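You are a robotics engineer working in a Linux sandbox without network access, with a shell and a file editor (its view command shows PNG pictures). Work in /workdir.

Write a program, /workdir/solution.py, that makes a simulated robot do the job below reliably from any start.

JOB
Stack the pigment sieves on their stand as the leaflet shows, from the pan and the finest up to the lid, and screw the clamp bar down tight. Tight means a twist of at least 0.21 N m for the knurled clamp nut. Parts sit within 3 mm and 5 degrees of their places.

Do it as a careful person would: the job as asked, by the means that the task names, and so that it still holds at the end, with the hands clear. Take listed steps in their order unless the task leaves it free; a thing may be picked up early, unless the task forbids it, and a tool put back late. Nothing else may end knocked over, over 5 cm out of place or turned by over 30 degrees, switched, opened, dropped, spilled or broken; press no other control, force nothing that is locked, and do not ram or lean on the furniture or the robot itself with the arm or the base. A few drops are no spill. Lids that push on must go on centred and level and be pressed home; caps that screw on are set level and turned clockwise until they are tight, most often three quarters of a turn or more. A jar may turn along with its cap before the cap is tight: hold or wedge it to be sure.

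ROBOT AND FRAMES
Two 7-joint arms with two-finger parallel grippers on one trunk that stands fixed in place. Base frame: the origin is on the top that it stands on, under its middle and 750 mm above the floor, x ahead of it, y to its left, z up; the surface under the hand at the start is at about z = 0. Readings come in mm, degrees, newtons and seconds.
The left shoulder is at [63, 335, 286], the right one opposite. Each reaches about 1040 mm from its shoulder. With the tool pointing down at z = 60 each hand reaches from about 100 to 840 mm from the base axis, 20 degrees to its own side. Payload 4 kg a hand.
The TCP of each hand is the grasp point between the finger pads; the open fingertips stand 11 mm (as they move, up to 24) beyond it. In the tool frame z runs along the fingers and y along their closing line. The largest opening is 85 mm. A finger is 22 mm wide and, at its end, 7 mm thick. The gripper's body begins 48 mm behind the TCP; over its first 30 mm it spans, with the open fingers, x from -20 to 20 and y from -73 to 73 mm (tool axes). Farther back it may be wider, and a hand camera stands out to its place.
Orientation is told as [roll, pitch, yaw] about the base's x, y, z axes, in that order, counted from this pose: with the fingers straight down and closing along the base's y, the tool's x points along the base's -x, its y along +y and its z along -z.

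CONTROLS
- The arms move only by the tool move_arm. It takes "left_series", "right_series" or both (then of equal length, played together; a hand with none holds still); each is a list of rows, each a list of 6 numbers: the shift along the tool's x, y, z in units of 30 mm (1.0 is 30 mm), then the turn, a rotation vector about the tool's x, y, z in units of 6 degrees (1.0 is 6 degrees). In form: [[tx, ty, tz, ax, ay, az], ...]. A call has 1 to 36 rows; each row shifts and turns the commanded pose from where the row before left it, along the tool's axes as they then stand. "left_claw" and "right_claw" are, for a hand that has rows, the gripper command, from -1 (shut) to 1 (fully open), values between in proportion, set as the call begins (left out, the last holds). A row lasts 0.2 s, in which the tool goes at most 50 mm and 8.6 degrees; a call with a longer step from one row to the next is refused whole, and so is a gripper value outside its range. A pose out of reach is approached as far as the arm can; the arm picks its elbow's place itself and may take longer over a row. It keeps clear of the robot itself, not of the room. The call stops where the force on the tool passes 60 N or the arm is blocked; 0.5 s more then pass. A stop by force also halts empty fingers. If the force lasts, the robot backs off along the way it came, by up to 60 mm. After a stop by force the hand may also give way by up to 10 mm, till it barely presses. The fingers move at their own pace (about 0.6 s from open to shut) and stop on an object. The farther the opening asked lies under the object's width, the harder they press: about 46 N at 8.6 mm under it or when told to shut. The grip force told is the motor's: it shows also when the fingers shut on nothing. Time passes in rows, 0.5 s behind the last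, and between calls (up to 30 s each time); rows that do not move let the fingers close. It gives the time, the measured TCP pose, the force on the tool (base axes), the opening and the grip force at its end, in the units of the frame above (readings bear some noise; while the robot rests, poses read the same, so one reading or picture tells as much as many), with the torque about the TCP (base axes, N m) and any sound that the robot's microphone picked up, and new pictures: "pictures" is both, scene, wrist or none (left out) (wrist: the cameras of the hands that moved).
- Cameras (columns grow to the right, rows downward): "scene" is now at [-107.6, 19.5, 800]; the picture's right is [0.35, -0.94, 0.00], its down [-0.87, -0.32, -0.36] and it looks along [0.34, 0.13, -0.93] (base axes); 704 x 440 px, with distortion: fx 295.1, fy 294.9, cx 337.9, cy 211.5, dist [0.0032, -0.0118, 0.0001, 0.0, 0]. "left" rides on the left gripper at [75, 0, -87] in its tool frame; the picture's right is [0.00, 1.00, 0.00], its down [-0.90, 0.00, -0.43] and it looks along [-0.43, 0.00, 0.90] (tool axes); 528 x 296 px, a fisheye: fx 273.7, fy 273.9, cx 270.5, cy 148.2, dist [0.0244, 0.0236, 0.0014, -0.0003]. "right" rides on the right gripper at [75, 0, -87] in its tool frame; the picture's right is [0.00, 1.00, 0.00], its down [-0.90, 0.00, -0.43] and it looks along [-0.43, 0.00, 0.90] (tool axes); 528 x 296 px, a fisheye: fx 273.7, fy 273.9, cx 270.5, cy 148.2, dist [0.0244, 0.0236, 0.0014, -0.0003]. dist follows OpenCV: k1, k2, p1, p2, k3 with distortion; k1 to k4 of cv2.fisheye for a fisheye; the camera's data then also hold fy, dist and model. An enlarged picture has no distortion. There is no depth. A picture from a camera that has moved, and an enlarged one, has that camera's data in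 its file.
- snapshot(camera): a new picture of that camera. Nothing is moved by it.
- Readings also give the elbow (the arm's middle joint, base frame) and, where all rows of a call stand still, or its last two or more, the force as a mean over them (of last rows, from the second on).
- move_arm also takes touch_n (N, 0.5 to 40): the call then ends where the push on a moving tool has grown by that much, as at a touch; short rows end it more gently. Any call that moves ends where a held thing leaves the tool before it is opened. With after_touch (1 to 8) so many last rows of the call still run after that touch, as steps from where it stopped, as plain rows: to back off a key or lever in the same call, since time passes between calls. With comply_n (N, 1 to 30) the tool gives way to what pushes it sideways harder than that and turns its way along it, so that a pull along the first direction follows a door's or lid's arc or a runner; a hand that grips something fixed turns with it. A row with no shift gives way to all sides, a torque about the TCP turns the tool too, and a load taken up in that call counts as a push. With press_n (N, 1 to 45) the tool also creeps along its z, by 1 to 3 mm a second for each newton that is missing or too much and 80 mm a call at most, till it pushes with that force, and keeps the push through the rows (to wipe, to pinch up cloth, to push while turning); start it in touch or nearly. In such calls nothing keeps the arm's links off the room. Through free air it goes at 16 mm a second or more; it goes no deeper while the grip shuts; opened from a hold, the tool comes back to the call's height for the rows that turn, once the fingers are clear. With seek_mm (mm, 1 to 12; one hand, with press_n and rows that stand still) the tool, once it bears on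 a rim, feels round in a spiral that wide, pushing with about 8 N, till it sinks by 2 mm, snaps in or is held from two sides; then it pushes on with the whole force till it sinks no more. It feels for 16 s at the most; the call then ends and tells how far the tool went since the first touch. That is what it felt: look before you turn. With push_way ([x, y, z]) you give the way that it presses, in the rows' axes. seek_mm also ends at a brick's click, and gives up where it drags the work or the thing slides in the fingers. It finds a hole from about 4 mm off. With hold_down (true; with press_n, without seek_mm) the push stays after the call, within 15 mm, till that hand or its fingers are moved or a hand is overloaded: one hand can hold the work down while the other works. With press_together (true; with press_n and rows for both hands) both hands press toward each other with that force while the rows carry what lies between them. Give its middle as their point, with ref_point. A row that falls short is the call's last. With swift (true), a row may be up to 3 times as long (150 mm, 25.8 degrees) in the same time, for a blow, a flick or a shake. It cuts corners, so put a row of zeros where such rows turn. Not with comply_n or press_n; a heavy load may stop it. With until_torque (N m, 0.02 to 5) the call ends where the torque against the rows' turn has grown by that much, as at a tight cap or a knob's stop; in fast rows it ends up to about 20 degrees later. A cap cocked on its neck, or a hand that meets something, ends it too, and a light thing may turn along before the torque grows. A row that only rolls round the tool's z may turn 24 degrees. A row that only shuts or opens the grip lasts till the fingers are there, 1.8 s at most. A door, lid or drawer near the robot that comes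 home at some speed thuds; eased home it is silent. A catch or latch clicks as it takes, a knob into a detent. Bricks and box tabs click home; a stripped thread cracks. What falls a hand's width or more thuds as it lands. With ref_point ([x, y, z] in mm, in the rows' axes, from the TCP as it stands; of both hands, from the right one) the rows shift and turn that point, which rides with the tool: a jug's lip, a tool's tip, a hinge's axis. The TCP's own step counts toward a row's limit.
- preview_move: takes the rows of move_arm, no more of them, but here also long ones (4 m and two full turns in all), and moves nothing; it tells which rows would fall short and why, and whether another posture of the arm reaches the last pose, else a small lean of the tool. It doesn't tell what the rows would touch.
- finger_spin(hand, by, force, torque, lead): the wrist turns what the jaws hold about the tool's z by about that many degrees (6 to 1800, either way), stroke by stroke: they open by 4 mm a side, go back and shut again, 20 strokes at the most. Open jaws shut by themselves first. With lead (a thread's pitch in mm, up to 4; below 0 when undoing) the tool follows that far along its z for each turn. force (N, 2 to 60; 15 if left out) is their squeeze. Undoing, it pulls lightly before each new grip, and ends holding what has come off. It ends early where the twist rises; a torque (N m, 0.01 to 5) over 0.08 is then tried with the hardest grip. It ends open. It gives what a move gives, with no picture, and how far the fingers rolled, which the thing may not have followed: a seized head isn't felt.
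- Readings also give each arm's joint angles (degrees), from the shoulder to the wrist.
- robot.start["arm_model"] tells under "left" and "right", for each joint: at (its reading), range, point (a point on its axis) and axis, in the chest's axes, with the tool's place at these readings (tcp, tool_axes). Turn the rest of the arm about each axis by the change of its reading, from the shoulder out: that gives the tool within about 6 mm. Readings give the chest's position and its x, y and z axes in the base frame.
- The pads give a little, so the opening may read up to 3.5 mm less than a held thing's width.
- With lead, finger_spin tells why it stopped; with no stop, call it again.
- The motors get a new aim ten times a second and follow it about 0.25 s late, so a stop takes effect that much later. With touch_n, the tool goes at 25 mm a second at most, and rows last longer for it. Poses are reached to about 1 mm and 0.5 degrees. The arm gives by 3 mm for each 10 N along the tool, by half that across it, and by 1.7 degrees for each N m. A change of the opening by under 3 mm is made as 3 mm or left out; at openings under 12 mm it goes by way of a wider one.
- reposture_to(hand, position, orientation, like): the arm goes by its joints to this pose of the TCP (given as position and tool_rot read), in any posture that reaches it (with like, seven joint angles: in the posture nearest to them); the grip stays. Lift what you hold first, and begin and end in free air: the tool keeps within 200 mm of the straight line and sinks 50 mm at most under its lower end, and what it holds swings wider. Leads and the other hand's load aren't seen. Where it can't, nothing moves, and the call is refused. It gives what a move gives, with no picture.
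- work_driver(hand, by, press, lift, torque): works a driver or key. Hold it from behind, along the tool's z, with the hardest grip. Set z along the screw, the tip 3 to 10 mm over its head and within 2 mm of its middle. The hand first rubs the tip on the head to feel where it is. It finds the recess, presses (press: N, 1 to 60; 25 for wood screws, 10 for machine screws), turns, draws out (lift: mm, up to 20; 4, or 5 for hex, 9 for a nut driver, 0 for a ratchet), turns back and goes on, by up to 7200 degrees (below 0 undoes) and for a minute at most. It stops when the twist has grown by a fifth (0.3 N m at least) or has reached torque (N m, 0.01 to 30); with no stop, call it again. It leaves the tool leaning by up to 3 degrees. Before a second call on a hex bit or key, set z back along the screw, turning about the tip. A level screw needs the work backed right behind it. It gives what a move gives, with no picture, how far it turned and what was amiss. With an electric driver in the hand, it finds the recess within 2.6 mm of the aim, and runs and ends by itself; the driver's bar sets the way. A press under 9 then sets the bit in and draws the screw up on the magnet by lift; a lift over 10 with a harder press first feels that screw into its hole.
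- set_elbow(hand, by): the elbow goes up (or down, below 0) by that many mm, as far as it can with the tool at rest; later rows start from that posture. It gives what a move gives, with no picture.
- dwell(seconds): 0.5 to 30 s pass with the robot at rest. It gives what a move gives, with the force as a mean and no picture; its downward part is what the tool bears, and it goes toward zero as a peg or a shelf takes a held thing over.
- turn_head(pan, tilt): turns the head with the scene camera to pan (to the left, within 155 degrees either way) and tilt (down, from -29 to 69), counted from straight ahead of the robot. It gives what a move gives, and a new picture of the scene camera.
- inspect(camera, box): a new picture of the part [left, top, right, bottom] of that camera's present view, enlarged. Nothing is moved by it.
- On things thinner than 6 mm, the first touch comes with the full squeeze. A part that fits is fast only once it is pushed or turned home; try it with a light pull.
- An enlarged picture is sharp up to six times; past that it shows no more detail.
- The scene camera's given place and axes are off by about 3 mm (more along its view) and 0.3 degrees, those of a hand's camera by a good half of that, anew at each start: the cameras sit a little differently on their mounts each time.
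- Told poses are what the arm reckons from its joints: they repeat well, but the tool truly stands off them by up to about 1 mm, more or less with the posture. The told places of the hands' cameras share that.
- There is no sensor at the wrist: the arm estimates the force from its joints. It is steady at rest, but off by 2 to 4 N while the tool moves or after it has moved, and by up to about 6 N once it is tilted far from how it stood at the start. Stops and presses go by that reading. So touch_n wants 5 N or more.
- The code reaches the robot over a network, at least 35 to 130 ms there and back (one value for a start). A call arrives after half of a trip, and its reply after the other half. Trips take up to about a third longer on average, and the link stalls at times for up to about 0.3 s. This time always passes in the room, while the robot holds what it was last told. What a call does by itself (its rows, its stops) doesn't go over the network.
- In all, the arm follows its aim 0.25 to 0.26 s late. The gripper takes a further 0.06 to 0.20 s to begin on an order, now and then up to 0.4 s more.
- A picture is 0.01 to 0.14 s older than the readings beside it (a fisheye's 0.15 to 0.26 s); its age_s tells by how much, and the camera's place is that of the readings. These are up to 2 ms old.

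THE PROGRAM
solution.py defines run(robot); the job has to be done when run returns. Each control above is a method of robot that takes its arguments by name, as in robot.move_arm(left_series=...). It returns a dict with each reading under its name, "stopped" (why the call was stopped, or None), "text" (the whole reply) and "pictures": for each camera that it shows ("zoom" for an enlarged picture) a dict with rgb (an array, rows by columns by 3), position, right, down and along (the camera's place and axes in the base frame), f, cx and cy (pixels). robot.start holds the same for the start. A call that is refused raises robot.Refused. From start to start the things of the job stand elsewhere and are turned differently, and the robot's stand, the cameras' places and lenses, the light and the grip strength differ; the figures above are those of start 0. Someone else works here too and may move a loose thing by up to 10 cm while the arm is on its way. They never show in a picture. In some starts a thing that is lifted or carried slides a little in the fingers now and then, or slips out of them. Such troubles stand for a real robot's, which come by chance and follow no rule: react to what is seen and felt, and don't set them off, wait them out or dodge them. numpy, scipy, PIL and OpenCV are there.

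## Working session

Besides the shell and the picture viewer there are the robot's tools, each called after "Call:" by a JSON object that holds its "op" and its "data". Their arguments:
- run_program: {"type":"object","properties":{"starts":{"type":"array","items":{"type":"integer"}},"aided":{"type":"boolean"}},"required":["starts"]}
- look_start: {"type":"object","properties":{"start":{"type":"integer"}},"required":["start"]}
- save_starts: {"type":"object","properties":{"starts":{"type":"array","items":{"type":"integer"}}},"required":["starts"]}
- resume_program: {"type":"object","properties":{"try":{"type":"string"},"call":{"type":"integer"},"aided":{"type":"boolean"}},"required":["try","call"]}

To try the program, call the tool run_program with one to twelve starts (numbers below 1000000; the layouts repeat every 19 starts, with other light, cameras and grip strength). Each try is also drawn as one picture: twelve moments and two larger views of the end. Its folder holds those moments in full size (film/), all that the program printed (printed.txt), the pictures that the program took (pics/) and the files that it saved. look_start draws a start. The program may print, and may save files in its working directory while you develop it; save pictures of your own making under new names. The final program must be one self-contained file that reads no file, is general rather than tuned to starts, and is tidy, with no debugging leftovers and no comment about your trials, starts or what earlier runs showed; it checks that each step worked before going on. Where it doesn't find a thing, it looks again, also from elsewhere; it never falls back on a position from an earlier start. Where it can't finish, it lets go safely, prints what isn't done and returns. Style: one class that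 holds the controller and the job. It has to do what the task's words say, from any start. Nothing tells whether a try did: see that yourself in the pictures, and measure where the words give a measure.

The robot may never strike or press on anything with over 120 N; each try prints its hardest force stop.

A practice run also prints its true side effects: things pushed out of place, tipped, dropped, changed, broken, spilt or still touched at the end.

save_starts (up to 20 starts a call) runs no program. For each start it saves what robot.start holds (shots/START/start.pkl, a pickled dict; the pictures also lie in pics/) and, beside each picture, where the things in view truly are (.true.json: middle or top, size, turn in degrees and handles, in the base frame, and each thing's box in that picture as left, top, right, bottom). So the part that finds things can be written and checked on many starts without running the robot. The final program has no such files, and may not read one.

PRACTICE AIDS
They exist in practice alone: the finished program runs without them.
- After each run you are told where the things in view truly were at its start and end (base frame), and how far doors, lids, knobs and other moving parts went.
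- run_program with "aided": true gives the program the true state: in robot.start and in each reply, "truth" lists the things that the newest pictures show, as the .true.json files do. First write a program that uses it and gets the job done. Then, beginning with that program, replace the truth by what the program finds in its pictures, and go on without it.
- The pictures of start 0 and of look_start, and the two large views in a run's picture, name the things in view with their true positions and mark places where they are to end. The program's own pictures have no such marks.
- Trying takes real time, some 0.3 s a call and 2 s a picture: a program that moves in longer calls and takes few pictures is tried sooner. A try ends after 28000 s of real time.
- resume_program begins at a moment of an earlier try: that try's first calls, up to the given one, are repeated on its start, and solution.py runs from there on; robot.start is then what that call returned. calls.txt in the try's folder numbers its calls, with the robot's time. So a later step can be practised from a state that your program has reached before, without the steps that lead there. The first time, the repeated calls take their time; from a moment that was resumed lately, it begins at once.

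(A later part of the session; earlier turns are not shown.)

```bash
cd /workdir; python3 -c "
import pickle,json
for i in range(19):
    s=pickle.load(open(f'shots/{i}/start.pkl','rb'))
    t=json.load(open(f'shots/{i}/pics/000_scene.true.json'))
    print('==',i, s['left_position'], s['right_position'], s['head pan, tilt'], s['pictures']['scene']['position'], s['chest position'])
    for th in t['things']:
        print('   ',th['name'],th.get('centre'),th.get('size'),th.get('yaw'),th.get('tilt'),th.get('foot_top_z'))
"
```

```text
== 0 [459.1, 27.0, 374.1] [405.5, -362.4, 322.7] [20.4, 68.8] [-107.6   19.5  800. ] [0.1, -0.1, 285.8]
    steel pan [440.0, -171.0, 27.0] [54.0, 54.0, 32.0] -32.0 0 [11.0, 43.0]
    blue test sieve [299.0, 348.0, 25.0] [54.0, 54.0, 28.0] 178.0 0 [11.0, 39.0]
    green test sieve [478.0, -305.0, 25.0] [54.0, 54.0, 28.0] 174.0 0 [11.0, 39.0]
    yellow test sieve [333.0, 192.0, 25.0] [54.0, 54.0, 28.0] 13.0 0 [11.0, 39.0]
    orange test sieve [259.0, -199.0, 25.0] [54.0, 54.0, 28.0] -46.0 0 [11.0, 39.0]
    red test sieve [446.0, 295.0, 25.0] [54.0, 54.0, 28.0] 177.0 0 [11.0, 39.0]
    sieve lid [234.0, 247.0, 22.0] [54.0, 54.0, 22.0] -26.0 0 [11.0, 33.0]
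    clamp bar [187.0, 92.0, 15.0] [152.0, 24.0, 12.0] 140.0 8 [0.0, 31.0]
    knurled clamp nut [186.0, -254.0, 12.0] [28.0, 28.0, 14.0] 93.0 43 [-4.0, 27.0]
    knurled clamp nut [249.0, -306.0, 18.0] [28.0, 28.0, 14.0] 135.0 0 [11.0, 25.0]
    pigment sieves leaflet [657.0, 17.0, 133.0] [420.0, 193.0, 265.0] -103.0 0 [0.0, 265.0]
    sieve stand [330.0, 50.0, 110.0] [170.0, 110.0, 199.0] -90.0 0 [11.0, 210.0]
    pigment sieves work board [345.0, 50.0, 5.0] [720.0, 300.0, 10.0] -90.0 0 [0.0, 11.0]
    wet room sliding door [559.0, -773.0, 311.0] None None None None
== 1 [459.5, -11.3, 374.2] [431.4, -455.3, 273.7] [-4.4, 60.7] [-94.4  -5.  808.5] [-0.1, -0.1, 285.7]
    steel pan [441.0, -119.0, 27.0] [54.0, 54.0, 32.0] -50.0 0 [11.0, 43.0]
    blue test sieve [222.0, 236.0, 25.0] [54.0, 54.0, 28.0] 108.0 0 [11.0, 39.0]
    green test sieve [205.0, -256.0, 25.0] [54.0, 54.0, 28.0] 8.0 0 [11.0, 39.0]
    yellow test sieve [451.0, 45.0, 25.0] [54.0, 54.0, 28.0] 102.0 0 [11.0, 39.0]
    orange test sieve [506.0, -373.0, 21.0] [54.0, 54.0, 28.0] -177.0 21 [-2.0, 44.0]
    red test sieve [209.0, 76.0, 25.0] [54.0, 54.0, 28.0] -36.0 0 [11.0, 39.0]
    sieve lid [309.0, 309.0, 22.0] [54.0, 54.0, 22.0] -1.0 0 [11.0, 33.0]
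    clamp bar [206.0, -129.0, 17.0] [152.0, 24.0, 12.0] -63.0 0 [11.0, 23.0]
    knurled clamp nut [373.0, -389.0, 18.0] [28.0, 28.0, 14.0] -116.0 0 [11.0, 25.0]
    knurled clamp nut [361.0, -303.0, 18.0] [28.0, 28.0, 14.0] -29.0 0 [11.0, 25.0]
    pigment sieves leaflet [652.0, 12.0, 133.0] [420.0, 193.0, 265.0] -100.0 0 [0.0, 265.0]
    sieve stand [330.0, -50.0, 110.0] [170.0, 110.0, 199.0] -90.0 0 [11.0, 210.0]
    pigment sieves work board [345.0, -50.0, 5.0] [720.0, 300.0, 10.0] -90.0 0 [0.0, 11.0]
    wet room sliding door [559.0, -873.0, 311.0] None None None None
== 2 [484.8, 245.4, 267.8] [365.4, -90.7, 332.7] [5.5, 53.7] [-86.9   6.9 817.1] [0.1, 0.1, 285.7]
    steel pan [387.0, 191.0, 27.0] [54.0, 54.0, 32.0] 138.0 0 [11.0, 43.0]
    blue test sieve [599.0, -251.0, 25.0] [54.0, 54.0, 28.0] 1.0 0 [11.0, 39.0]
    green test sieve [413.0, 343.0, 25.0] [54.0, 54.0, 28.0] 39.0 0 [11.0, 39.0]
    yellow test sieve [397.0, 74.0, 25.0] [54.0, 54.0, 28.0] -55.0 0 [11.0, 39.0]
    orange test sieve [663.0, -91.0, 22.0] [54.0, 54.0, 28.0] 91.0 24 [-2.0, 46.0]
    red test sieve [594.0, -180.0, 25.0] [54.0, 54.0, 28.0] -82.0 0 [11.0, 39.0]
    sieve lid [509.0, -367.0, 20.0] [54.0, 54.0, 22.0] -169.0 25 [-4.0, 43.0]
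    clamp bar [602.0, 1.0, 17.0] [152.0, 24.0, 12.0] -89.0 0 [11.0, 23.0]
    knurled clamp nut [494.0, 353.0, 18.0] [28.0, 28.0, 14.0] -162.0 0 [11.0, 25.0]
    knurled clamp nut [596.0, 274.0, 18.0] [28.0, 28.0, 14.0] -126.0 0 [11.0, 25.0]
    pigment sieves leaflet [198.0, -54.0, 133.0] [420.0, 193.0, 265.0] 88.0 0 [0.0, 265.0]
    sieve stand [520.0, 0.0, 110.0] [170.0, 110.0, 199.0] 90.0 0 [11.0, 210.0]
    pigment sieves work board [505.0, 0.0, 5.0] [720.0, 300.0, 10.0] 90.0 0 [0.0, 11.0]
== 3 [397.3, 231.5, 306.4] [436.8, -142.1, 347.1] [20.3, 65.6] [-103.8   20.8  803.2] [0.0, 0.1, 285.7]
    steel pan [361.0, 8.0, 27.0] [54.0, 54.0, 32.0] -97.0 0 [11.0, 43.0]
    blue test sieve [231.0, 469.0, 25.0] [54.0, 54.0, 28.0] 72.0 0 [11.0, 39.0]
    green test sieve [321.0, -121.0, 25.0] [54.0, 54.0, 28.0] 30.0 0 [11.0, 39.0]
    yellow test sieve [444.0, 248.0, 25.0] [54.0, 54.0, 28.0] 10.0 0 [11.0, 39.0]
    orange test sieve [210.0, -31.0, 25.0] [54.0, 54.0, 28.0] -149.0 0 [11.0, 39.0]
    red test sieve [364.0, 499.0, 25.0] [54.0, 54.0, 28.0] -81.0 0 [11.0, 39.0]
    sieve lid [182.0, 307.0, 18.0] [54.0, 54.0, 22.0] 70.0 19 [-4.0, 39.0]
    clamp bar [185.0, 116.0, 15.0] [152.0, 24.0, 12.0] -10.0 7 [0.0, 31.0]
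    knurled clamp nut [419.0, -225.0, 7.0] [28.0, 28.0, 14.0] -63.0 0 [0.0, 14.0]
    knurled clamp nut [184.0, -100.0, 10.0] [28.0, 28.0, 14.0] -12.0 21 [-3.0, 22.0]
    sieve stand [330.0, 150.0, 110.0] [170.0, 110.0, 199.0] -90.0 0 [11.0, 210.0]
    pigment sieves work board [345.0, 150.0, 5.0] [720.0, 300.0, 10.0] -90.0 0 [0.0, 11.0]
    pigment sieves leaflet [638.0, 167.0, 133.0] [420.0, 193.0, 265.0] -95.0 0 [0.0, 265.0]
== 4 [369.1, 73.7, 345.2] [471.0, -441.9, 332.9] [-6.1, 64.1] [-98.6  -6.5 804.7] [0.2, 0.1, 285.8]
    steel pan [354.0, -88.0, 27.0] [54.0, 54.0, 32.0] 51.0 0 [11.0, 43.0]
    blue test sieve [183.0, 298.0, 21.0] [54.0, 54.0, 28.0] 52.0 20 [-5.0, 47.0]
    green test sieve [296.0, -192.0, 25.0] [54.0, 54.0, 28.0] -36.0 0 [11.0, 39.0]
    yellow test sieve [454.0, 47.0, 25.0] [54.0, 54.0, 28.0] -109.0 0 [11.0, 39.0]
    orange test sieve [291.0, -306.0, 25.0] [54.0, 54.0, 28.0] 58.0 0 [11.0, 39.0]
    red test sieve [297.0, 206.0, 25.0] [54.0, 54.0, 28.0] 38.0 0 [11.0, 39.0]
    sieve lid [186.0, 208.0, 19.0] [54.0, 54.0, 22.0] 138.0 21 [-5.0, 43.0]
    clamp bar [183.0, -9.0, 15.0] [152.0, 24.0, 12.0] -55.0 9 [0.0, 29.0]
    knurled clamp nut [381.0, -183.0, 18.0] [28.0, 28.0, 14.0] -70.0 0 [11.0, 25.0]
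    knurled clamp nut [207.0, -277.0, 18.0] [28.0, 28.0, 14.0] -36.0 0 [11.0, 25.0]
    sieve stand [330.0, 50.0, 110.0] [170.0, 110.0, 199.0] -90.0 0 [11.0, 210.0]
    pigment sieves work board [345.0, 50.0, 5.0] [720.0, 300.0, 10.0] -90.0 0 [0.0, 11.0]
    wet room sliding door [559.0, -773.0, 311.0] None None None None
    pigment sieves leaflet [657.0, 36.0, 133.0] [420.0, 193.0, 265.0] -77.0 0 [0.0, 265.0]
== 5 [445.1, 312.1, 339.1] [370.4, -67.8, 373.9] [5.1, 54.5] [-87.7   6.5 816. ] [0.0, -0.1, 285.8]
    steel pan [398.0, 186.0, 27.0] [54.0, 54.0, 32.0] -37.0 0 [11.0, 43.0]
    blue test sieve [560.0, -296.0, 25.0] [54.0, 54.0, 28.0] 85.0 0 [11.0, 39.0]
    green test sieve [430.0, 369.0, 22.0] [54.0, 54.0, 28.0] 97.0 23 [-3.0, 47.0]
    yellow test sieve [492.0, -197.0, 25.0] [54.0, 54.0, 28.0] -36.0 0 [11.0, 39.0]
    orange test sieve [598.0, 142.0, 25.0] [54.0, 54.0, 28.0] -34.0 0 [11.0, 39.0]
    red test sieve [663.0, -144.0, 22.0] [54.0, 54.0, 28.0] -14.0 25 [-4.0, 49.0]
    sieve lid [376.0, -303.0, 22.0] [54.0, 54.0, 22.0] 36.0 0 [11.0, 33.0]
    clamp bar [645.0, -9.0, 17.0] [152.0, 24.0, 12.0] 96.0 0 [11.0, 23.0]
    knurled clamp nut [644.0, 240.0, 18.0] [28.0, 28.0, 14.0] 54.0 0 [11.0, 25.0]
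    knurled clamp nut [575.0, 368.0, 12.0] [28.0, 28.0, 14.0] 103.0 48 [-5.0, 29.0]
    pigment sieves leaflet [222.0, 8.0, 133.0] [420.0, 193.0, 265.0] 85.0 0 [0.0, 265.0]
    sieve stand [520.0, 0.0, 110.0] [170.0, 110.0, 199.0] 90.0 0 [11.0, 210.0]
    pigment sieves work board [505.0, 0.0, 5.0] [720.0, 300.0, 10.0] 90.0 0 [0.0, 11.0]
== 6 [419.8, 187.2, 374.0] [419.7, -187.2, 364.5] [-0.7, 53.5] [-86.4  -0.9 817.3] [-0.1, -0.1, 285.7]
    steel pan [400.0, 67.0, 27.0] [54.0, 54.0, 32.0] 129.0 0 [11.0, 43.0]
    blue test sieve [612.0, -257.0, 25.0] [54.0, 54.0, 28.0] -119.0 0 [11.0, 39.0]
    green test sieve [634.0, 285.0, 25.0] [54.0, 54.0, 28.0] -21.0 0 [11.0, 39.0]
    yellow test sieve [392.0, -116.0, 25.0] [54.0, 54.0, 28.0] 67.0 0 [11.0, 39.0]
    orange test sieve [644.0, 14.0, 25.0] [54.0, 54.0, 28.0] -61.0 0 [11.0, 39.0]
    red test sieve [426.0, -233.0, 25.0] [54.0, 54.0, 28.0] -180.0 0 [11.0, 39.0]
    sieve lid [411.0, -333.0, 22.0] [54.0, 54.0, 22.0] 58.0 0 [11.0, 33.0]
    clamp bar [670.0, 151.0, 13.0] [152.0, 24.0, 12.0] -70.0 12 [0.0, 27.0]
    knurled clamp nut [526.0, 183.0, 18.0] [28.0, 28.0, 14.0] -14.0 0 [11.0, 25.0]
    knurled clamp nut [440.0, 253.0, 18.0] [28.0, 28.0, 14.0] 37.0 0 [11.0, 25.0]
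    pigment sieves leaflet [203.0, -15.0, 133.0] [420.0, 193.0, 265.0] 87.0 0 [0.0, 265.0]
    sieve stand [520.0, 0.0, 110.0] [170.0, 110.0, 199.0] 90.0 0 [11.0, 210.0]
    pigment sieves work board [505.0, 0.0, 5.0] [720.0, 300.0, 10.0] 90.0 0 [0.0, 11.0]
== 7 [492.8, 229.1, 272.8] [446.8, -109.6, 307.8] [21.3, 61.1] [-99.   23.7 808.1] [0.0, 0.0, 285.7]
    steel pan [434.0, 141.0, 27.0] [54.0, 54.0, 32.0] 107.0 0 [11.0, 43.0]
    blue test sieve [298.0, 401.0, 25.0] [54.0, 54.0, 28.0] -48.0 0 [11.0, 39.0]
    green test sieve [320.0, -216.0, 23.0] [54.0, 54.0, 28.0] -96.0 27 [-3.0, 49.0]
    yellow test sieve [457.0, 246.0, 25.0] [54.0, 54.0, 28.0] -57.0 0 [11.0, 39.0]
    orange test sieve [409.0, -156.0, 25.0] [54.0, 54.0, 28.0] -72.0 0 [11.0, 39.0]
    red test sieve [457.0, 378.0, 25.0] [54.0, 54.0, 28.0] 146.0 0 [11.0, 39.0]
    sieve lid [240.0, 300.0, 22.0] [54.0, 54.0, 22.0] -54.0 0 [11.0, 33.0]
    clamp bar [184.0, 174.0, 15.0] [152.0, 24.0, 12.0] 11.0 7 [0.0, 31.0]
    knurled clamp nut [227.0, 34.0, 18.0] [28.0, 28.0, 14.0] 80.0 0 [11.0, 25.0]
    knurled clamp nut [183.0, -115.0, 9.0] [28.0, 28.0, 14.0] 152.0 21 [-4.0, 23.0]
    pigment sieves leaflet [647.0, 175.0, 133.0] [420.0, 193.0, 265.0] -92.0 0 [0.0, 265.0]
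    sieve stand [330.0, 150.0, 110.0] [170.0, 110.0, 199.0] -90.0 0 [11.0, 210.0]
    pigment sieves work board [345.0, 150.0, 5.0] [720.0, 300.0, 10.0] -90.0 0 [0.0, 11.0]
== 8 [359.2, 110.8, 353.9] [511.0, -275.9, 299.7] [26.1, 68.8] [-109.8   24.6  799.9] [-0.0, 0.0, 285.8]
    steel pan [442.0, -43.0, 27.0] [54.0, 54.0, 32.0] 32.0 0 [11.0, 43.0]
    blue test sieve [185.0, 443.0, 21.0] [54.0, 54.0, 28.0] 73.0 22 [-4.0, 47.0]
    green test sieve [228.0, -167.0, 25.0] [54.0, 54.0, 28.0] 48.0 0 [11.0, 39.0]
    yellow test sieve [440.0, 259.0, 25.0] [54.0, 54.0, 28.0] -14.0 0 [11.0, 39.0]
    orange test sieve [467.0, -218.0, 22.0] [54.0, 54.0, 28.0] -3.0 25 [-2.0, 47.0]
    red test sieve [348.0, 436.0, 25.0] [54.0, 54.0, 28.0] 39.0 0 [11.0, 39.0]
    sieve lid [197.0, 236.0, 22.0] [54.0, 54.0, 22.0] 85.0 0 [11.0, 33.0]
    clamp bar [189.0, 55.0, 15.0] [152.0, 24.0, 12.0] 67.0 13 [0.0, 31.0]
    knurled clamp nut [398.0, -124.0, 18.0] [28.0, 28.0, 14.0] -23.0 0 [11.0, 25.0]
    knurled clamp nut [338.0, -190.0, 18.0] [28.0, 28.0, 14.0] -166.0 0 [11.0, 25.0]
    sieve stand [330.0, 150.0, 110.0] [170.0, 110.0, 199.0] -90.0 0 [11.0, 210.0]
    pigment sieves work board [345.0, 150.0, 5.0] [720.0, 300.0, 10.0] -90.0 0 [0.0, 11.0]
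    wet room sliding door [560.0, -673.0, 311.0] None None None None
    pigment sieves leaflet [656.0, 167.0, 133.0] [420.0, 193.0, 265.0] -89.0 0 [0.0, 265.0]
== 9 [413.4, 202.1, 274.8] [439.1, -136.4, 338.9] [-18.5, 50.5] [-87.5 -24.3 821.3] [-0.0, -0.2, 285.9]
    steel pan [398.0, 106.0, 27.0] [54.0, 54.0, 32.0] 6.0 0 [11.0, 43.0]
    blue test sieve [610.0, -305.0, 25.0] [54.0, 54.0, 28.0] -103.0 0 [11.0, 39.0]
    green test sieve [666.0, 304.0, 21.0] [54.0, 54.0, 28.0] 147.0 21 [-5.0, 48.0]
    yellow test sieve [444.0, -129.0, 25.0] [54.0, 54.0, 28.0] 11.0 0 [11.0, 39.0]
    orange test sieve [663.0, 97.0, 22.0] [54.0, 54.0, 28.0] 152.0 24 [-5.0, 50.0]
    red test sieve [519.0, -295.0, 25.0] [54.0, 54.0, 28.0] -111.0 0 [11.0, 39.0]
    sieve lid [618.0, -202.0, 22.0] [54.0, 54.0, 22.0] -121.0 0 [11.0, 33.0]
    clamp bar [648.0, -41.0, 17.0] [152.0, 24.0, 12.0] 116.0 0 [11.0, 23.0]
    knurled clamp nut [630.0, 178.0, 18.0] [28.0, 28.0, 14.0] -106.0 0 [11.0, 25.0]
    knurled clamp nut [340.0, 271.0, 14.0] [28.0, 28.0, 14.0] -85.0 90 [-4.0, 31.0]
    pigment sieves leaflet [195.0, 40.0, 133.0] [420.0, 193.0, 265.0] 90.0 0 [0.0, 265.0]
    sieve stand [520.0, 0.0, 110.0] [170.0, 110.0, 199.0] 90.0 0 [11.0, 210.0]
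    pigment sieves work board [505.0, 0.0, 5.0] [720.0, 300.0, 10.0] 90.0 0 [0.0, 11.0]
== 10 [415.0, 198.1, 311.4] [473.4, -268.6, 317.6] [-7.4, 52.8] [-86.3  -9.6 818.2] [-0.3, -0.1, 285.9]
    steel pan [400.0, -105.0, 27.0] [54.0, 54.0, 32.0] 104.0 0 [11.0, 43.0]
    blue test sieve [601.0, -416.0, 25.0] [54.0, 54.0, 28.0] -141.0 0 [11.0, 39.0]
    green test sieve [667.0, 222.0, 21.0] [54.0, 54.0, 28.0] -55.0 20 [-5.0, 47.0]
    yellow test sieve [450.0, -239.0, 25.0] [54.0, 54.0, 28.0] 146.0 0 [11.0, 39.0]
    orange test sieve [615.0, 108.0, 25.0] [54.0, 54.0, 28.0] -36.0 0 [11.0, 39.0]
    red test sieve [598.0, -270.0, 25.0] [54.0, 54.0, 28.0] -67.0 0 [11.0, 39.0]
    sieve lid [461.0, -470.0, 19.0] [54.0, 54.0, 22.0] 163.0 21 [-4.0, 41.0]
    clamp bar [663.0, -52.0, 15.0] [152.0, 24.0, 12.0] -70.0 14 [0.0, 30.0]
    knurled clamp nut [553.0, 272.0, 9.0] [28.0, 28.0, 14.0] -70.0 21 [-3.0, 22.0]
    knurled clamp nut [409.0, 146.0, 18.0] [28.0, 28.0, 14.0] 126.0 0 [11.0, 25.0]
    sieve stand [520.0, -100.0, 110.0] [170.0, 110.0, 199.0] 90.0 0 [11.0, 210.0]
    pigment sieves work board [505.0, -100.0, 5.0] [720.0, 300.0, 10.0] 90.0 0 [0.0, 11.0]
    pigment sieves leaflet [219.0, -27.0, 133.0] [420.0, 193.0, 265.0] 92.0 0 [0.0, 265.0]
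== 11 [485.8, 396.4, 310.4] [535.2, -94.1, 270.0] [0.5, 53.5] [-8.630e+01  6.000e-01  8.173e+02] [-0.1, -0.2, 285.8]
    steel pan [415.0, 82.0, 27.0] [54.0, 54.0, 32.0] -103.0 0 [11.0, 43.0]
    blue test sieve [615.0, -249.0, 25.0] [54.0, 54.0, 28.0] -123.0 0 [11.0, 39.0]
    green test sieve [671.0, 188.0, 20.0] [54.0, 54.0, 28.0] 169.0 17 [-3.0, 43.0]
    yellow test sieve [403.0, -53.0, 25.0] [54.0, 54.0, 28.0] -138.0 0 [11.0, 39.0]
    orange test sieve [392.0, 340.0, 25.0] [54.0, 54.0, 28.0] 57.0 0 [11.0, 39.0]
    red test sieve [384.0, -171.0, 25.0] [54.0, 54.0, 28.0] 78.0 0 [11.0, 39.0]
    sieve lid [445.0, -265.0, 20.0] [54.0, 54.0, 22.0] 22.0 27 [-6.0, 47.0]
    clamp bar [656.0, -46.0, 16.0] [152.0, 24.0, 12.0] 47.0 10 [0.0, 33.0]
    knurled clamp nut [505.0, 337.0, 18.0] [28.0, 28.0, 14.0] 72.0 0 [11.0, 25.0]
    knurled clamp nut [550.0, 434.0, 18.0] [28.0, 28.0, 14.0] 105.0 0 [11.0, 25.0]
    sieve stand [520.0, 100.0, 110.0] [170.0, 110.0, 199.0] 90.0 0 [11.0, 210.0]
    pigment sieves work board [505.0, 100.0, 5.0] [720.0, 300.0, 10.0] 90.0 0 [0.0, 11.0]
    pigment sieves leaflet [212.0, 21.0, 133.0] [420.0, 193.0, 265.0] 96.0 0 [0.0, 265.0]
== 12 [448.7, 306.8, 307.8] [370.0, -68.0, 363.9] [-2.2, 53.0] [-85.9  -2.8 818. ] [-0.0, 0.2, 285.7]
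    steel pan [402.0, 43.0, 27.0] [54.0, 54.0, 32.0] 67.0 0 [11.0, 43.0]
    blue test sieve [618.0, -305.0, 25.0] [54.0, 54.0, 28.0] 165.0 0 [11.0, 39.0]
    green test sieve [650.0, 271.0, 25.0] [54.0, 54.0, 28.0] 110.0 0 [11.0, 39.0]
    yellow test sieve [485.0, -198.0, 25.0] [54.0, 54.0, 28.0] -119.0 0 [11.0, 39.0]
    orange test sieve [555.0, 171.0, 25.0] [54.0, 54.0, 28.0] -106.0 0 [11.0, 39.0]
    red test sieve [545.0, -385.0, 25.0] [54.0, 54.0, 28.0] -92.0 0 [11.0, 39.0]
    sieve lid [394.0, -297.0, 22.0] [54.0, 54.0, 22.0] 87.0 0 [11.0, 33.0]
    clamp bar [631.0, -151.0, 17.0] [152.0, 24.0, 12.0] 90.0 0 [11.0, 23.0]
    knurled clamp nut [557.0, 321.0, 9.0] [28.0, 28.0, 14.0] 153.0 21 [-4.0, 23.0]
    knurled clamp nut [457.0, 325.0, 7.0] [28.0, 28.0, 14.0] -85.0 0 [0.0, 14.0]
    pigment sieves leaflet [220.0, 39.0, 133.0] [420.0, 193.0, 265.0] 93.0 0 [0.0, 265.0]
    sieve stand [520.0, -50.0, 110.0] [170.0, 110.0, 199.0] 90.0 0 [11.0, 210.0]
    pigment sieves work board [505.0, -50.0, 5.0] [720.0, 300.0, 10.0] 90.0 0 [0.0, 11.0]
== 13 [367.8, 80.0, 327.4] [504.2, -398.5, 315.1] [11.5, 60.0] [-94.6  13.4 809.4] [-0.1, 0.1, 285.7]
    steel pan [414.0, -86.0, 27.0] [54.0, 54.0, 32.0] 7.0 0 [11.0, 43.0]
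    blue test sieve [224.0, 437.0, 25.0] [54.0, 54.0, 28.0] -151.0 0 [11.0, 39.0]
    green test sieve [180.0, -237.0, 25.0] [54.0, 54.0, 28.0] 105.0 0 [11.0, 39.0]
    yellow test sieve [323.0, 242.0, 25.0] [54.0, 54.0, 28.0] 115.0 0 [11.0, 39.0]
    orange test sieve [214.0, -146.0, 25.0] [54.0, 54.0, 28.0] 134.0 0 [11.0, 39.0]
    red test sieve [358.0, 452.0, 25.0] [54.0, 54.0, 28.0] 150.0 0 [11.0, 39.0]
    sieve lid [196.0, 242.0, 22.0] [54.0, 54.0, 22.0] 42.0 0 [11.0, 33.0]
    clamp bar [139.0, 106.0, 15.0] [152.0, 24.0, 12.0] 124.0 11 [0.0, 31.0]
    knurled clamp nut [312.0, -225.0, 18.0] [28.0, 28.0, 14.0] -113.0 0 [11.0, 25.0]
    knurled clamp nut [263.0, -39.0, 18.0] [28.0, 28.0, 14.0] 2.0 0 [11.0, 25.0]
    sieve stand [280.0, 100.0, 110.0] [170.0, 110.0, 199.0] -90.0 0 [11.0, 210.0]
    wet room sliding door [509.0, -723.0, 311.0] None None None None
    pigment sieves leaflet [578.0, 149.0, 133.0] [420.0, 193.0, 265.0] -89.0 0 [0.0, 265.0]
    pigment sieves work board [295.0, 100.0, 5.0] [720.0, 300.0, 10.0] -90.0 0 [0.0, 11.0]
== 14 [459.4, 18.1, 373.5] [451.7, -302.5, 320.3] [14.3, 68.7] [-105.7   13.9  800. ] [0.1, -0.1, 285.8]
    steel pan [458.0, -91.0, 27.0] [54.0, 54.0, 32.0] 82.0 0 [11.0, 43.0]
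    blue test sieve [175.0, 350.0, 20.0] [54.0, 54.0, 28.0] -156.0 15 [-3.0, 42.0]
    green test sieve [183.0, -82.0, 21.0] [54.0, 54.0, 28.0] -70.0 20 [-4.0, 46.0]
    yellow test sieve [467.0, 172.0, 25.0] [54.0, 54.0, 28.0] 160.0 0 [11.0, 39.0]
    orange test sieve [440.0, -284.0, 25.0] [54.0, 54.0, 28.0] 162.0 0 [11.0, 39.0]
    red test sieve [425.0, 328.0, 25.0] [54.0, 54.0, 28.0] -42.0 0 [11.0, 39.0]
    sieve lid [187.0, 190.0, 19.0] [54.0, 54.0, 22.0] -16.0 22 [-4.0, 42.0]
    clamp bar [184.0, 90.0, 15.0] [152.0, 24.0, 12.0] 174.0 7 [0.0, 30.0]
    knurled clamp nut [261.0, -284.0, 18.0] [28.0, 28.0, 14.0] 179.0 0 [11.0, 25.0]
    knurled clamp nut [514.0, -230.0, 7.0] [28.0, 28.0, 14.0] -26.0 0 [0.0, 14.0]
    pigment sieves leaflet [644.0, 124.0, 133.0] [420.0, 193.0, 265.0] -94.0 0 [0.0, 265.0]
    sieve stand [330.0, 50.0, 110.0] [170.0, 110.0, 199.0] -90.0 0 [11.0, 210.0]
    pigment sieves work board [345.0, 50.0, 5.0] [720.0, 300.0, 10.0] -90.0 0 [0.0, 11.0]
== 15 [424.9, 339.0, 268.2] [372.8, -48.7, 292.2] [-14.4, 57.5] [-92.7 -17.3 812.4] [-0.0, -0.1, 285.8]
    steel pan [516.0, 141.0, 27.0] [54.0, 54.0, 32.0] 176.0 0 [11.0, 43.0]
    blue test sieve [688.0, -279.0, 14.0] [54.0, 54.0, 28.0] -22.0 0 [0.0, 28.0]
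    green test sieve [628.0, 203.0, 25.0] [54.0, 54.0, 28.0] 107.0 0 [11.0, 39.0]
    yellow test sieve [421.0, -27.0, 25.0] [54.0, 54.0, 28.0] -12.0 0 [11.0, 39.0]
    orange test sieve [513.0, 290.0, 25.0] [54.0, 54.0, 28.0] 113.0 0 [11.0, 39.0]
    red test sieve [440.0, -420.0, 22.0] [54.0, 54.0, 28.0] 167.0 22 [-4.0, 47.0]
    sieve lid [537.0, -247.0, 22.0] [54.0, 54.0, 22.0] -87.0 0 [11.0, 33.0]
    clamp bar [651.0, -32.0, 17.0] [152.0, 24.0, 12.0] 126.0 0 [11.0, 23.0]
    knurled clamp nut [369.0, 221.0, 18.0] [28.0, 28.0, 14.0] 74.0 0 [11.0, 25.0]
    knurled clamp nut [397.0, 293.0, 18.0] [28.0, 28.0, 14.0] 27.0 0 [11.0, 25.0]
    pigment sieves leaflet [208.0, 10.0, 133.0] [420.0, 193.0, 265.0] 96.0 0 [0.0, 265.0]
    sieve stand [520.0, -50.0, 110.0] [170.0, 110.0, 199.0] 90.0 0 [11.0, 210.0]
    pigment sieves work board [505.0, -50.0, 5.0] [720.0, 300.0, 10.0] 90.0 0 [0.0, 11.0]
== 16 [456.6, -56.6, 374.5] [495.8, -580.1, 284.1] [-18.8, 56.8] [-93.7 -22.6 813.1] [0.0, 0.2, 285.8]
    steel pan [337.0, -193.0, 27.0] [54.0, 54.0, 32.0] -85.0 0 [11.0, 43.0]
    blue test sieve [241.0, 205.0, 25.0] [54.0, 54.0, 28.0] 31.0 0 [11.0, 39.0]
    green test sieve [299.0, -352.0, 25.0] [54.0, 54.0, 28.0] 169.0 0 [11.0, 39.0]
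    yellow test sieve [450.0, -133.0, 25.0] [54.0, 54.0, 28.0] 145.0 0 [11.0, 39.0]
    orange test sieve [183.0, -342.0, 21.0] [54.0, 54.0, 28.0] -126.0 21 [-5.0, 48.0]
    red test sieve [418.0, 218.0, 25.0] [54.0, 54.0, 28.0] 2.0 0 [11.0, 39.0]
    sieve lid [342.0, 306.0, 22.0] [54.0, 54.0, 22.0] 45.0 0 [11.0, 33.0]
    clamp bar [299.0, 67.0, 17.0] [152.0, 24.0, 12.0] 178.0 0 [11.0, 23.0]
    knurled clamp nut [215.0, -159.0, 18.0] [28.0, 28.0, 14.0] -33.0 0 [11.0, 25.0]
    knurled clamp nut [368.0, -301.0, 18.0] [28.0, 28.0, 14.0] -179.0 0 [11.0, 25.0]
    wet room sliding door [559.0, -873.0, 311.0] None None None None
    pigment sieves leaflet [633.0, -8.0, 133.0] [420.0, 193.0, 265.0] -86.0 0 [0.0, 265.0]
    sieve stand [330.0, -50.0, 110.0] [170.0, 110.0, 199.0] -90.0 0 [11.0, 210.0]
    pigment sieves work board [345.0, -50.0, 5.0] [720.0, 300.0, 10.0] -90.0 0 [0.0, 11.0]
== 17 [476.6, 371.8, 354.1] [448.5, -104.6, 266.0] [-13.6, 50.1] [-85.3 -18.1 821.8] [-0.0, 0.0, 285.7]
    steel pan [465.0, 110.0, 27.0] [54.0, 54.0, 32.0] -107.0 0 [11.0, 43.0]
    blue test sieve [693.0, -259.0, 14.0] [54.0, 54.0, 28.0] 93.0 0 [0.0, 28.0]
    green test sieve [562.0, 89.0, 25.0] [54.0, 54.0, 28.0] -177.0 0 [11.0, 39.0]
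    yellow test sieve [397.0, -236.0, 25.0] [54.0, 54.0, 28.0] -9.0 0 [11.0, 39.0]
    orange test sieve [490.0, 294.0, 25.0] [54.0, 54.0, 28.0] 103.0 0 [11.0, 39.0]
    red test sieve [472.0, -417.0, 23.0] [54.0, 54.0, 28.0] -124.0 26 [-6.0, 52.0]
    sieve lid [620.0, -231.0, 22.0] [54.0, 54.0, 22.0] 84.0 0 [11.0, 33.0]
    clamp bar [620.0, -50.0, 17.0] [152.0, 24.0, 12.0] 90.0 0 [11.0, 23.0]
    knurled clamp nut [423.0, 320.0, 10.0] [28.0, 28.0, 14.0] -71.0 22 [-4.0, 23.0]
    knurled clamp nut [627.0, 76.0, 18.0] [28.0, 28.0, 14.0] 99.0 0 [11.0, 25.0]
    sieve stand [520.0, -50.0, 110.0] [170.0, 110.0, 199.0] 90.0 0 [11.0, 210.0]
    pigment sieves work board [505.0, -50.0, 5.0] [720.0, 300.0, 10.0] 90.0 0 [0.0, 11.0]
    pigment sieves leaflet [203.0, 11.0, 133.0] [420.0, 193.0, 265.0] 95.0 0 [0.0, 265.0]
    wet room sliding door [290.0, 773.0, 311.0] None None None None
== 18 [431.8, 157.4, 280.5] [419.7, -188.2, 329.4] [9.0, 68.7] [-104.8    8.7  800. ] [-0.0, 0.1, 285.9]
    steel pan [451.0, 29.0, 27.0] [54.0, 54.0, 32.0] -80.0 0 [11.0, 43.0]
    blue test sieve [244.0, 416.0, 23.0] [54.0, 54.0, 28.0] 95.0 27 [-3.0, 49.0]
    green test sieve [510.0, -248.0, 20.0] [54.0, 54.0, 28.0] 166.0 18 [-3.0, 44.0]
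    yellow test sieve [329.0, -101.0, 25.0] [54.0, 54.0, 28.0] -131.0 0 [11.0, 39.0]
    orange test sieve [186.0, -169.0, 22.0] [54.0, 54.0, 28.0] -53.0 23 [-6.0, 50.0]
    red test sieve [434.0, 311.0, 25.0] [54.0, 54.0, 28.0] 85.0 0 [11.0, 39.0]
    sieve lid [230.0, 253.0, 22.0] [54.0, 54.0, 22.0] 93.0 0 [11.0, 33.0]
    clamp bar [184.0, 102.0, 15.0] [152.0, 24.0, 12.0] -119.0 11 [0.0, 29.0]
    knurled clamp nut [208.0, -60.0, 18.0] [28.0, 28.0, 14.0] -155.0 0 [11.0, 25.0]
    knurled clamp nut [343.0, -261.0, 18.0] [28.0, 28.0, 14.0] -1.0 0 [11.0, 25.0]
    sieve stand [330.0, 50.0, 110.0] [170.0, 110.0, 199.0] -90.0 0 [11.0, 210.0]
    pigment sieves leaflet [656.0, 89.0, 133.0] [420.0, 193.0, 265.0] -99.0 0 [0.0, 265.0]
    pigment sieves work board [345.0, 50.0, 5.0] [720.0, 300.0, 10.0] -90.0 0 [0.0, 11.0]
```

```bash
cd /workdir; mkdir -p v; python3 -c "
import pickle,json,cv2,numpy as np
ims=[]
for i in range(19):
    s=pickle.load(open(f'shots/{i}/start.pkl','rb'))
    im=s['pictures']['scene']['rgb'][:,:,::-1].copy()
    cv2.putText(im,str(i),(10,30),0,1,(0,0,255),2)
    ims.append(im)
ims.append(ims[0]*0)
for k in range(0,20,6):
    g=ims[k:k+6]
    while len(g)<6: g.append(ims[0]*0)
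    cv2.imwrite(f'v/sc{k}.png',np.vstack([np.hstack(g[j:j+2]) for j in (0,2,4)]))
"
```

```text
(no output)
```

View /workdir/v/sc0.png

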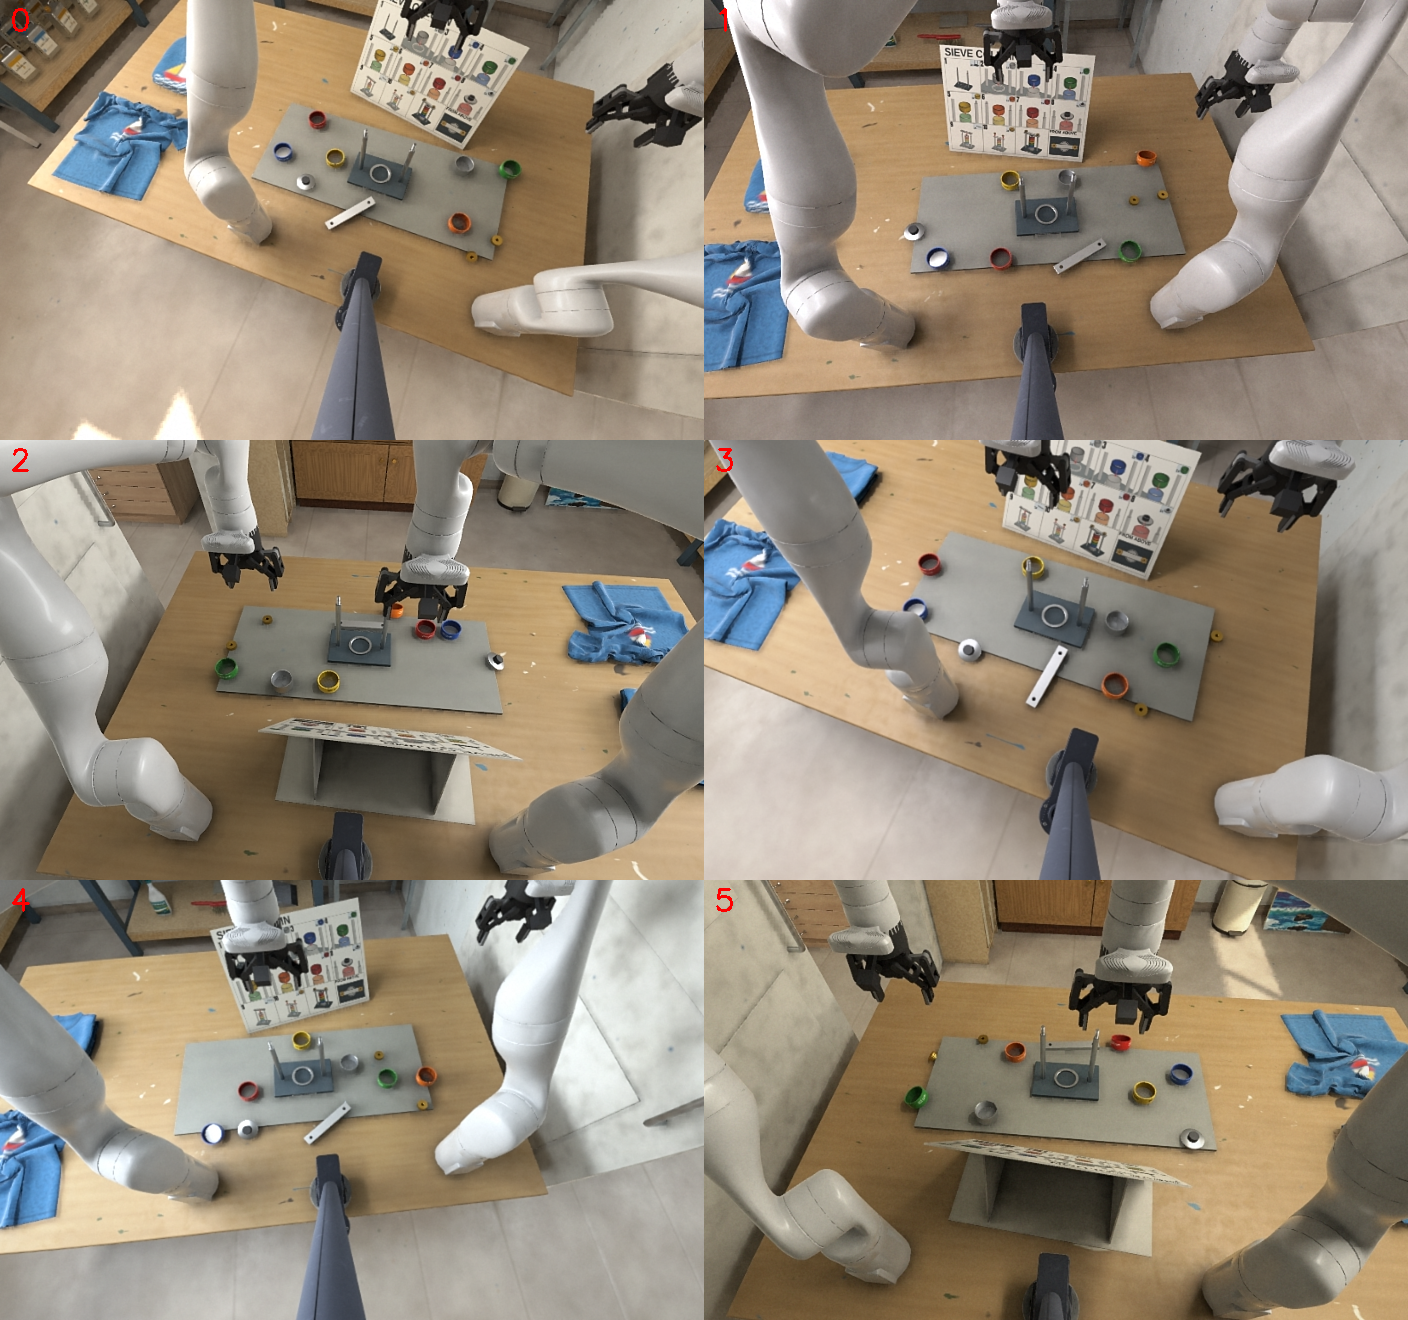

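View /workdir/v/sc6.png

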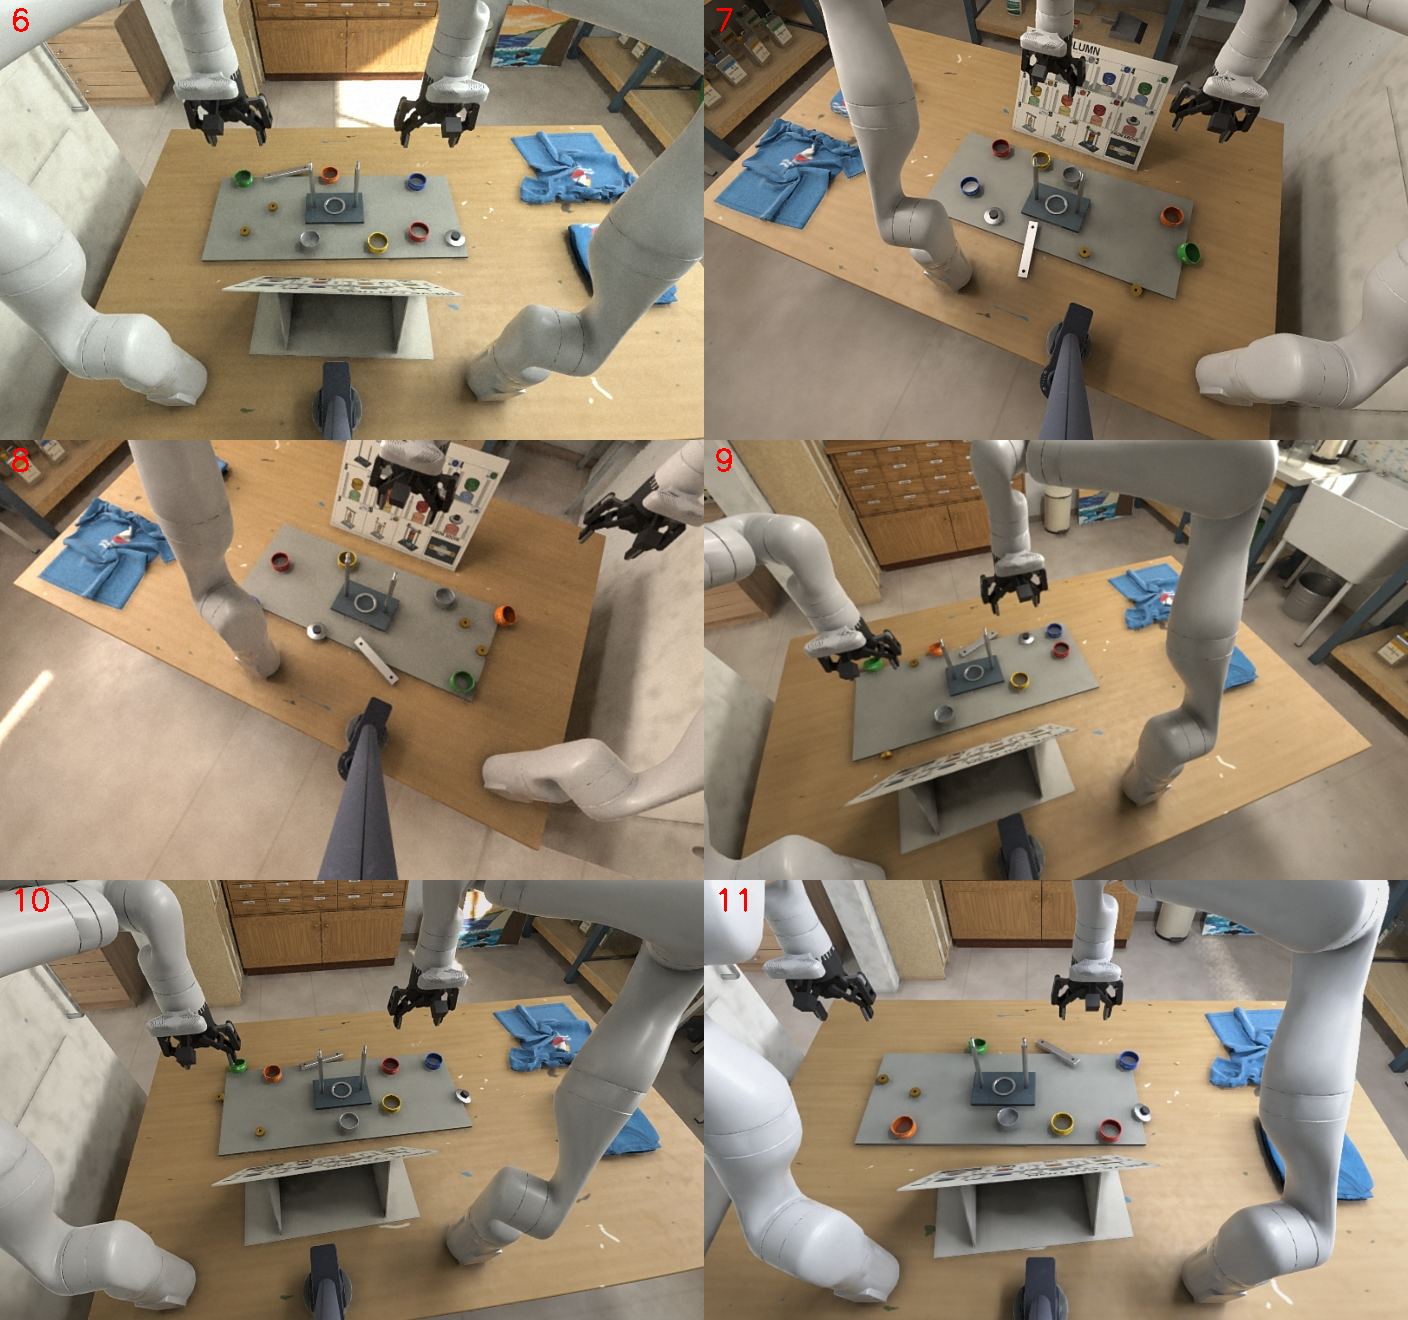

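View /workdir/v/sc12.png

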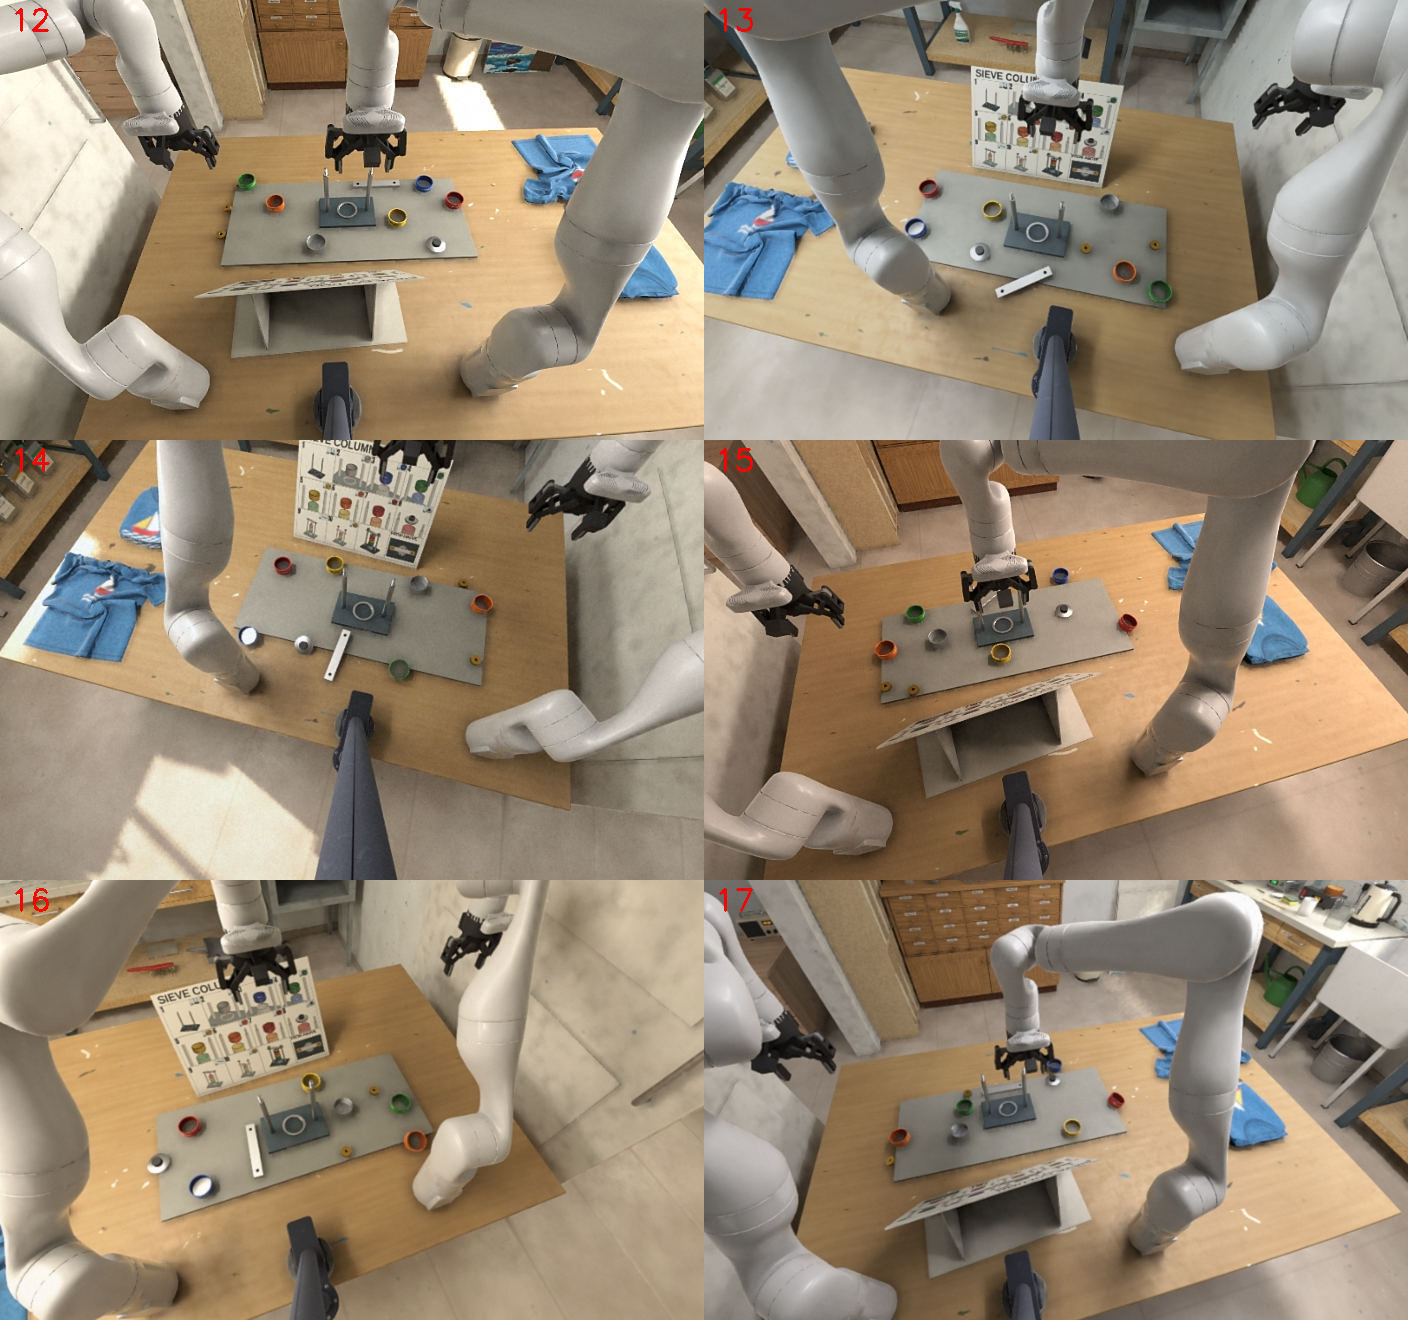

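```bash
cd /workdir; cat > solution.py <<'EOF'
import numpy as np, cv2, pickle
from scipy.spatial.transform import Rotation as Rot
R0=np.diag([-1.,1,-1])
def toR(rpy): return Rot.from_euler('xyz',rpy,degrees=True).as_matrix()@R0
def run(robot):
    st=robot.start
    def goto(hand,p,R,st,**kw):
        p0=np.array(st[hand+'_position']);Rc=toR(st[hand+'_tool_rot'])
        rv=Rot.from_matrix(Rc.T@R).as_rotvec(degrees=True)
        n=int(max(1,np.ceil(np.linalg.norm(p-p0)/40),np.ceil(np.linalg.norm(rv)/8)))
        rows=[];d=(np.array(p)-p0)/n
        for i in range(n):
            rows.append(list(Rc.T@d/30)+list(rv/n/6));Rc=Rc@Rot.from_rotvec(rv/n,degrees=True).as_matrix()
        r=robot.move_arm(**{hand+'_series':rows},**kw);print(r['text']);return r
    st=goto('left',np.array([400,330,374.]),toR([0,0,0]),st,pictures='both')
    z=robot.inspect(camera='scene',box=[225,35,400,170]);print(z['text'],{k:v for k,v in z['pictures']['zoom'].items() if k!='rgb'})
    z=robot.inspect(camera='scene',box=[235,40,320,110])
    z=robot.inspect(camera='scene',box=[310,45,395,115])
    z=robot.inspect(camera='scene',box=[235,95,320,165])
    z=robot.inspect(camera='scene',box=[310,95,395,165])
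    z=robot.inspect(camera='scene',box=[295,160,395,245])
    st=goto('left',np.array([400,50,330.]),toR([0,-25,0]),st,pictures='both')
    z=robot.inspect(camera='left',box=[100,0,428,296]);print(z['text'],{k:v for k,v in z['pictures']['zoom'].items() if k!='rgb'})
EOF
```

```text
(no output)
```

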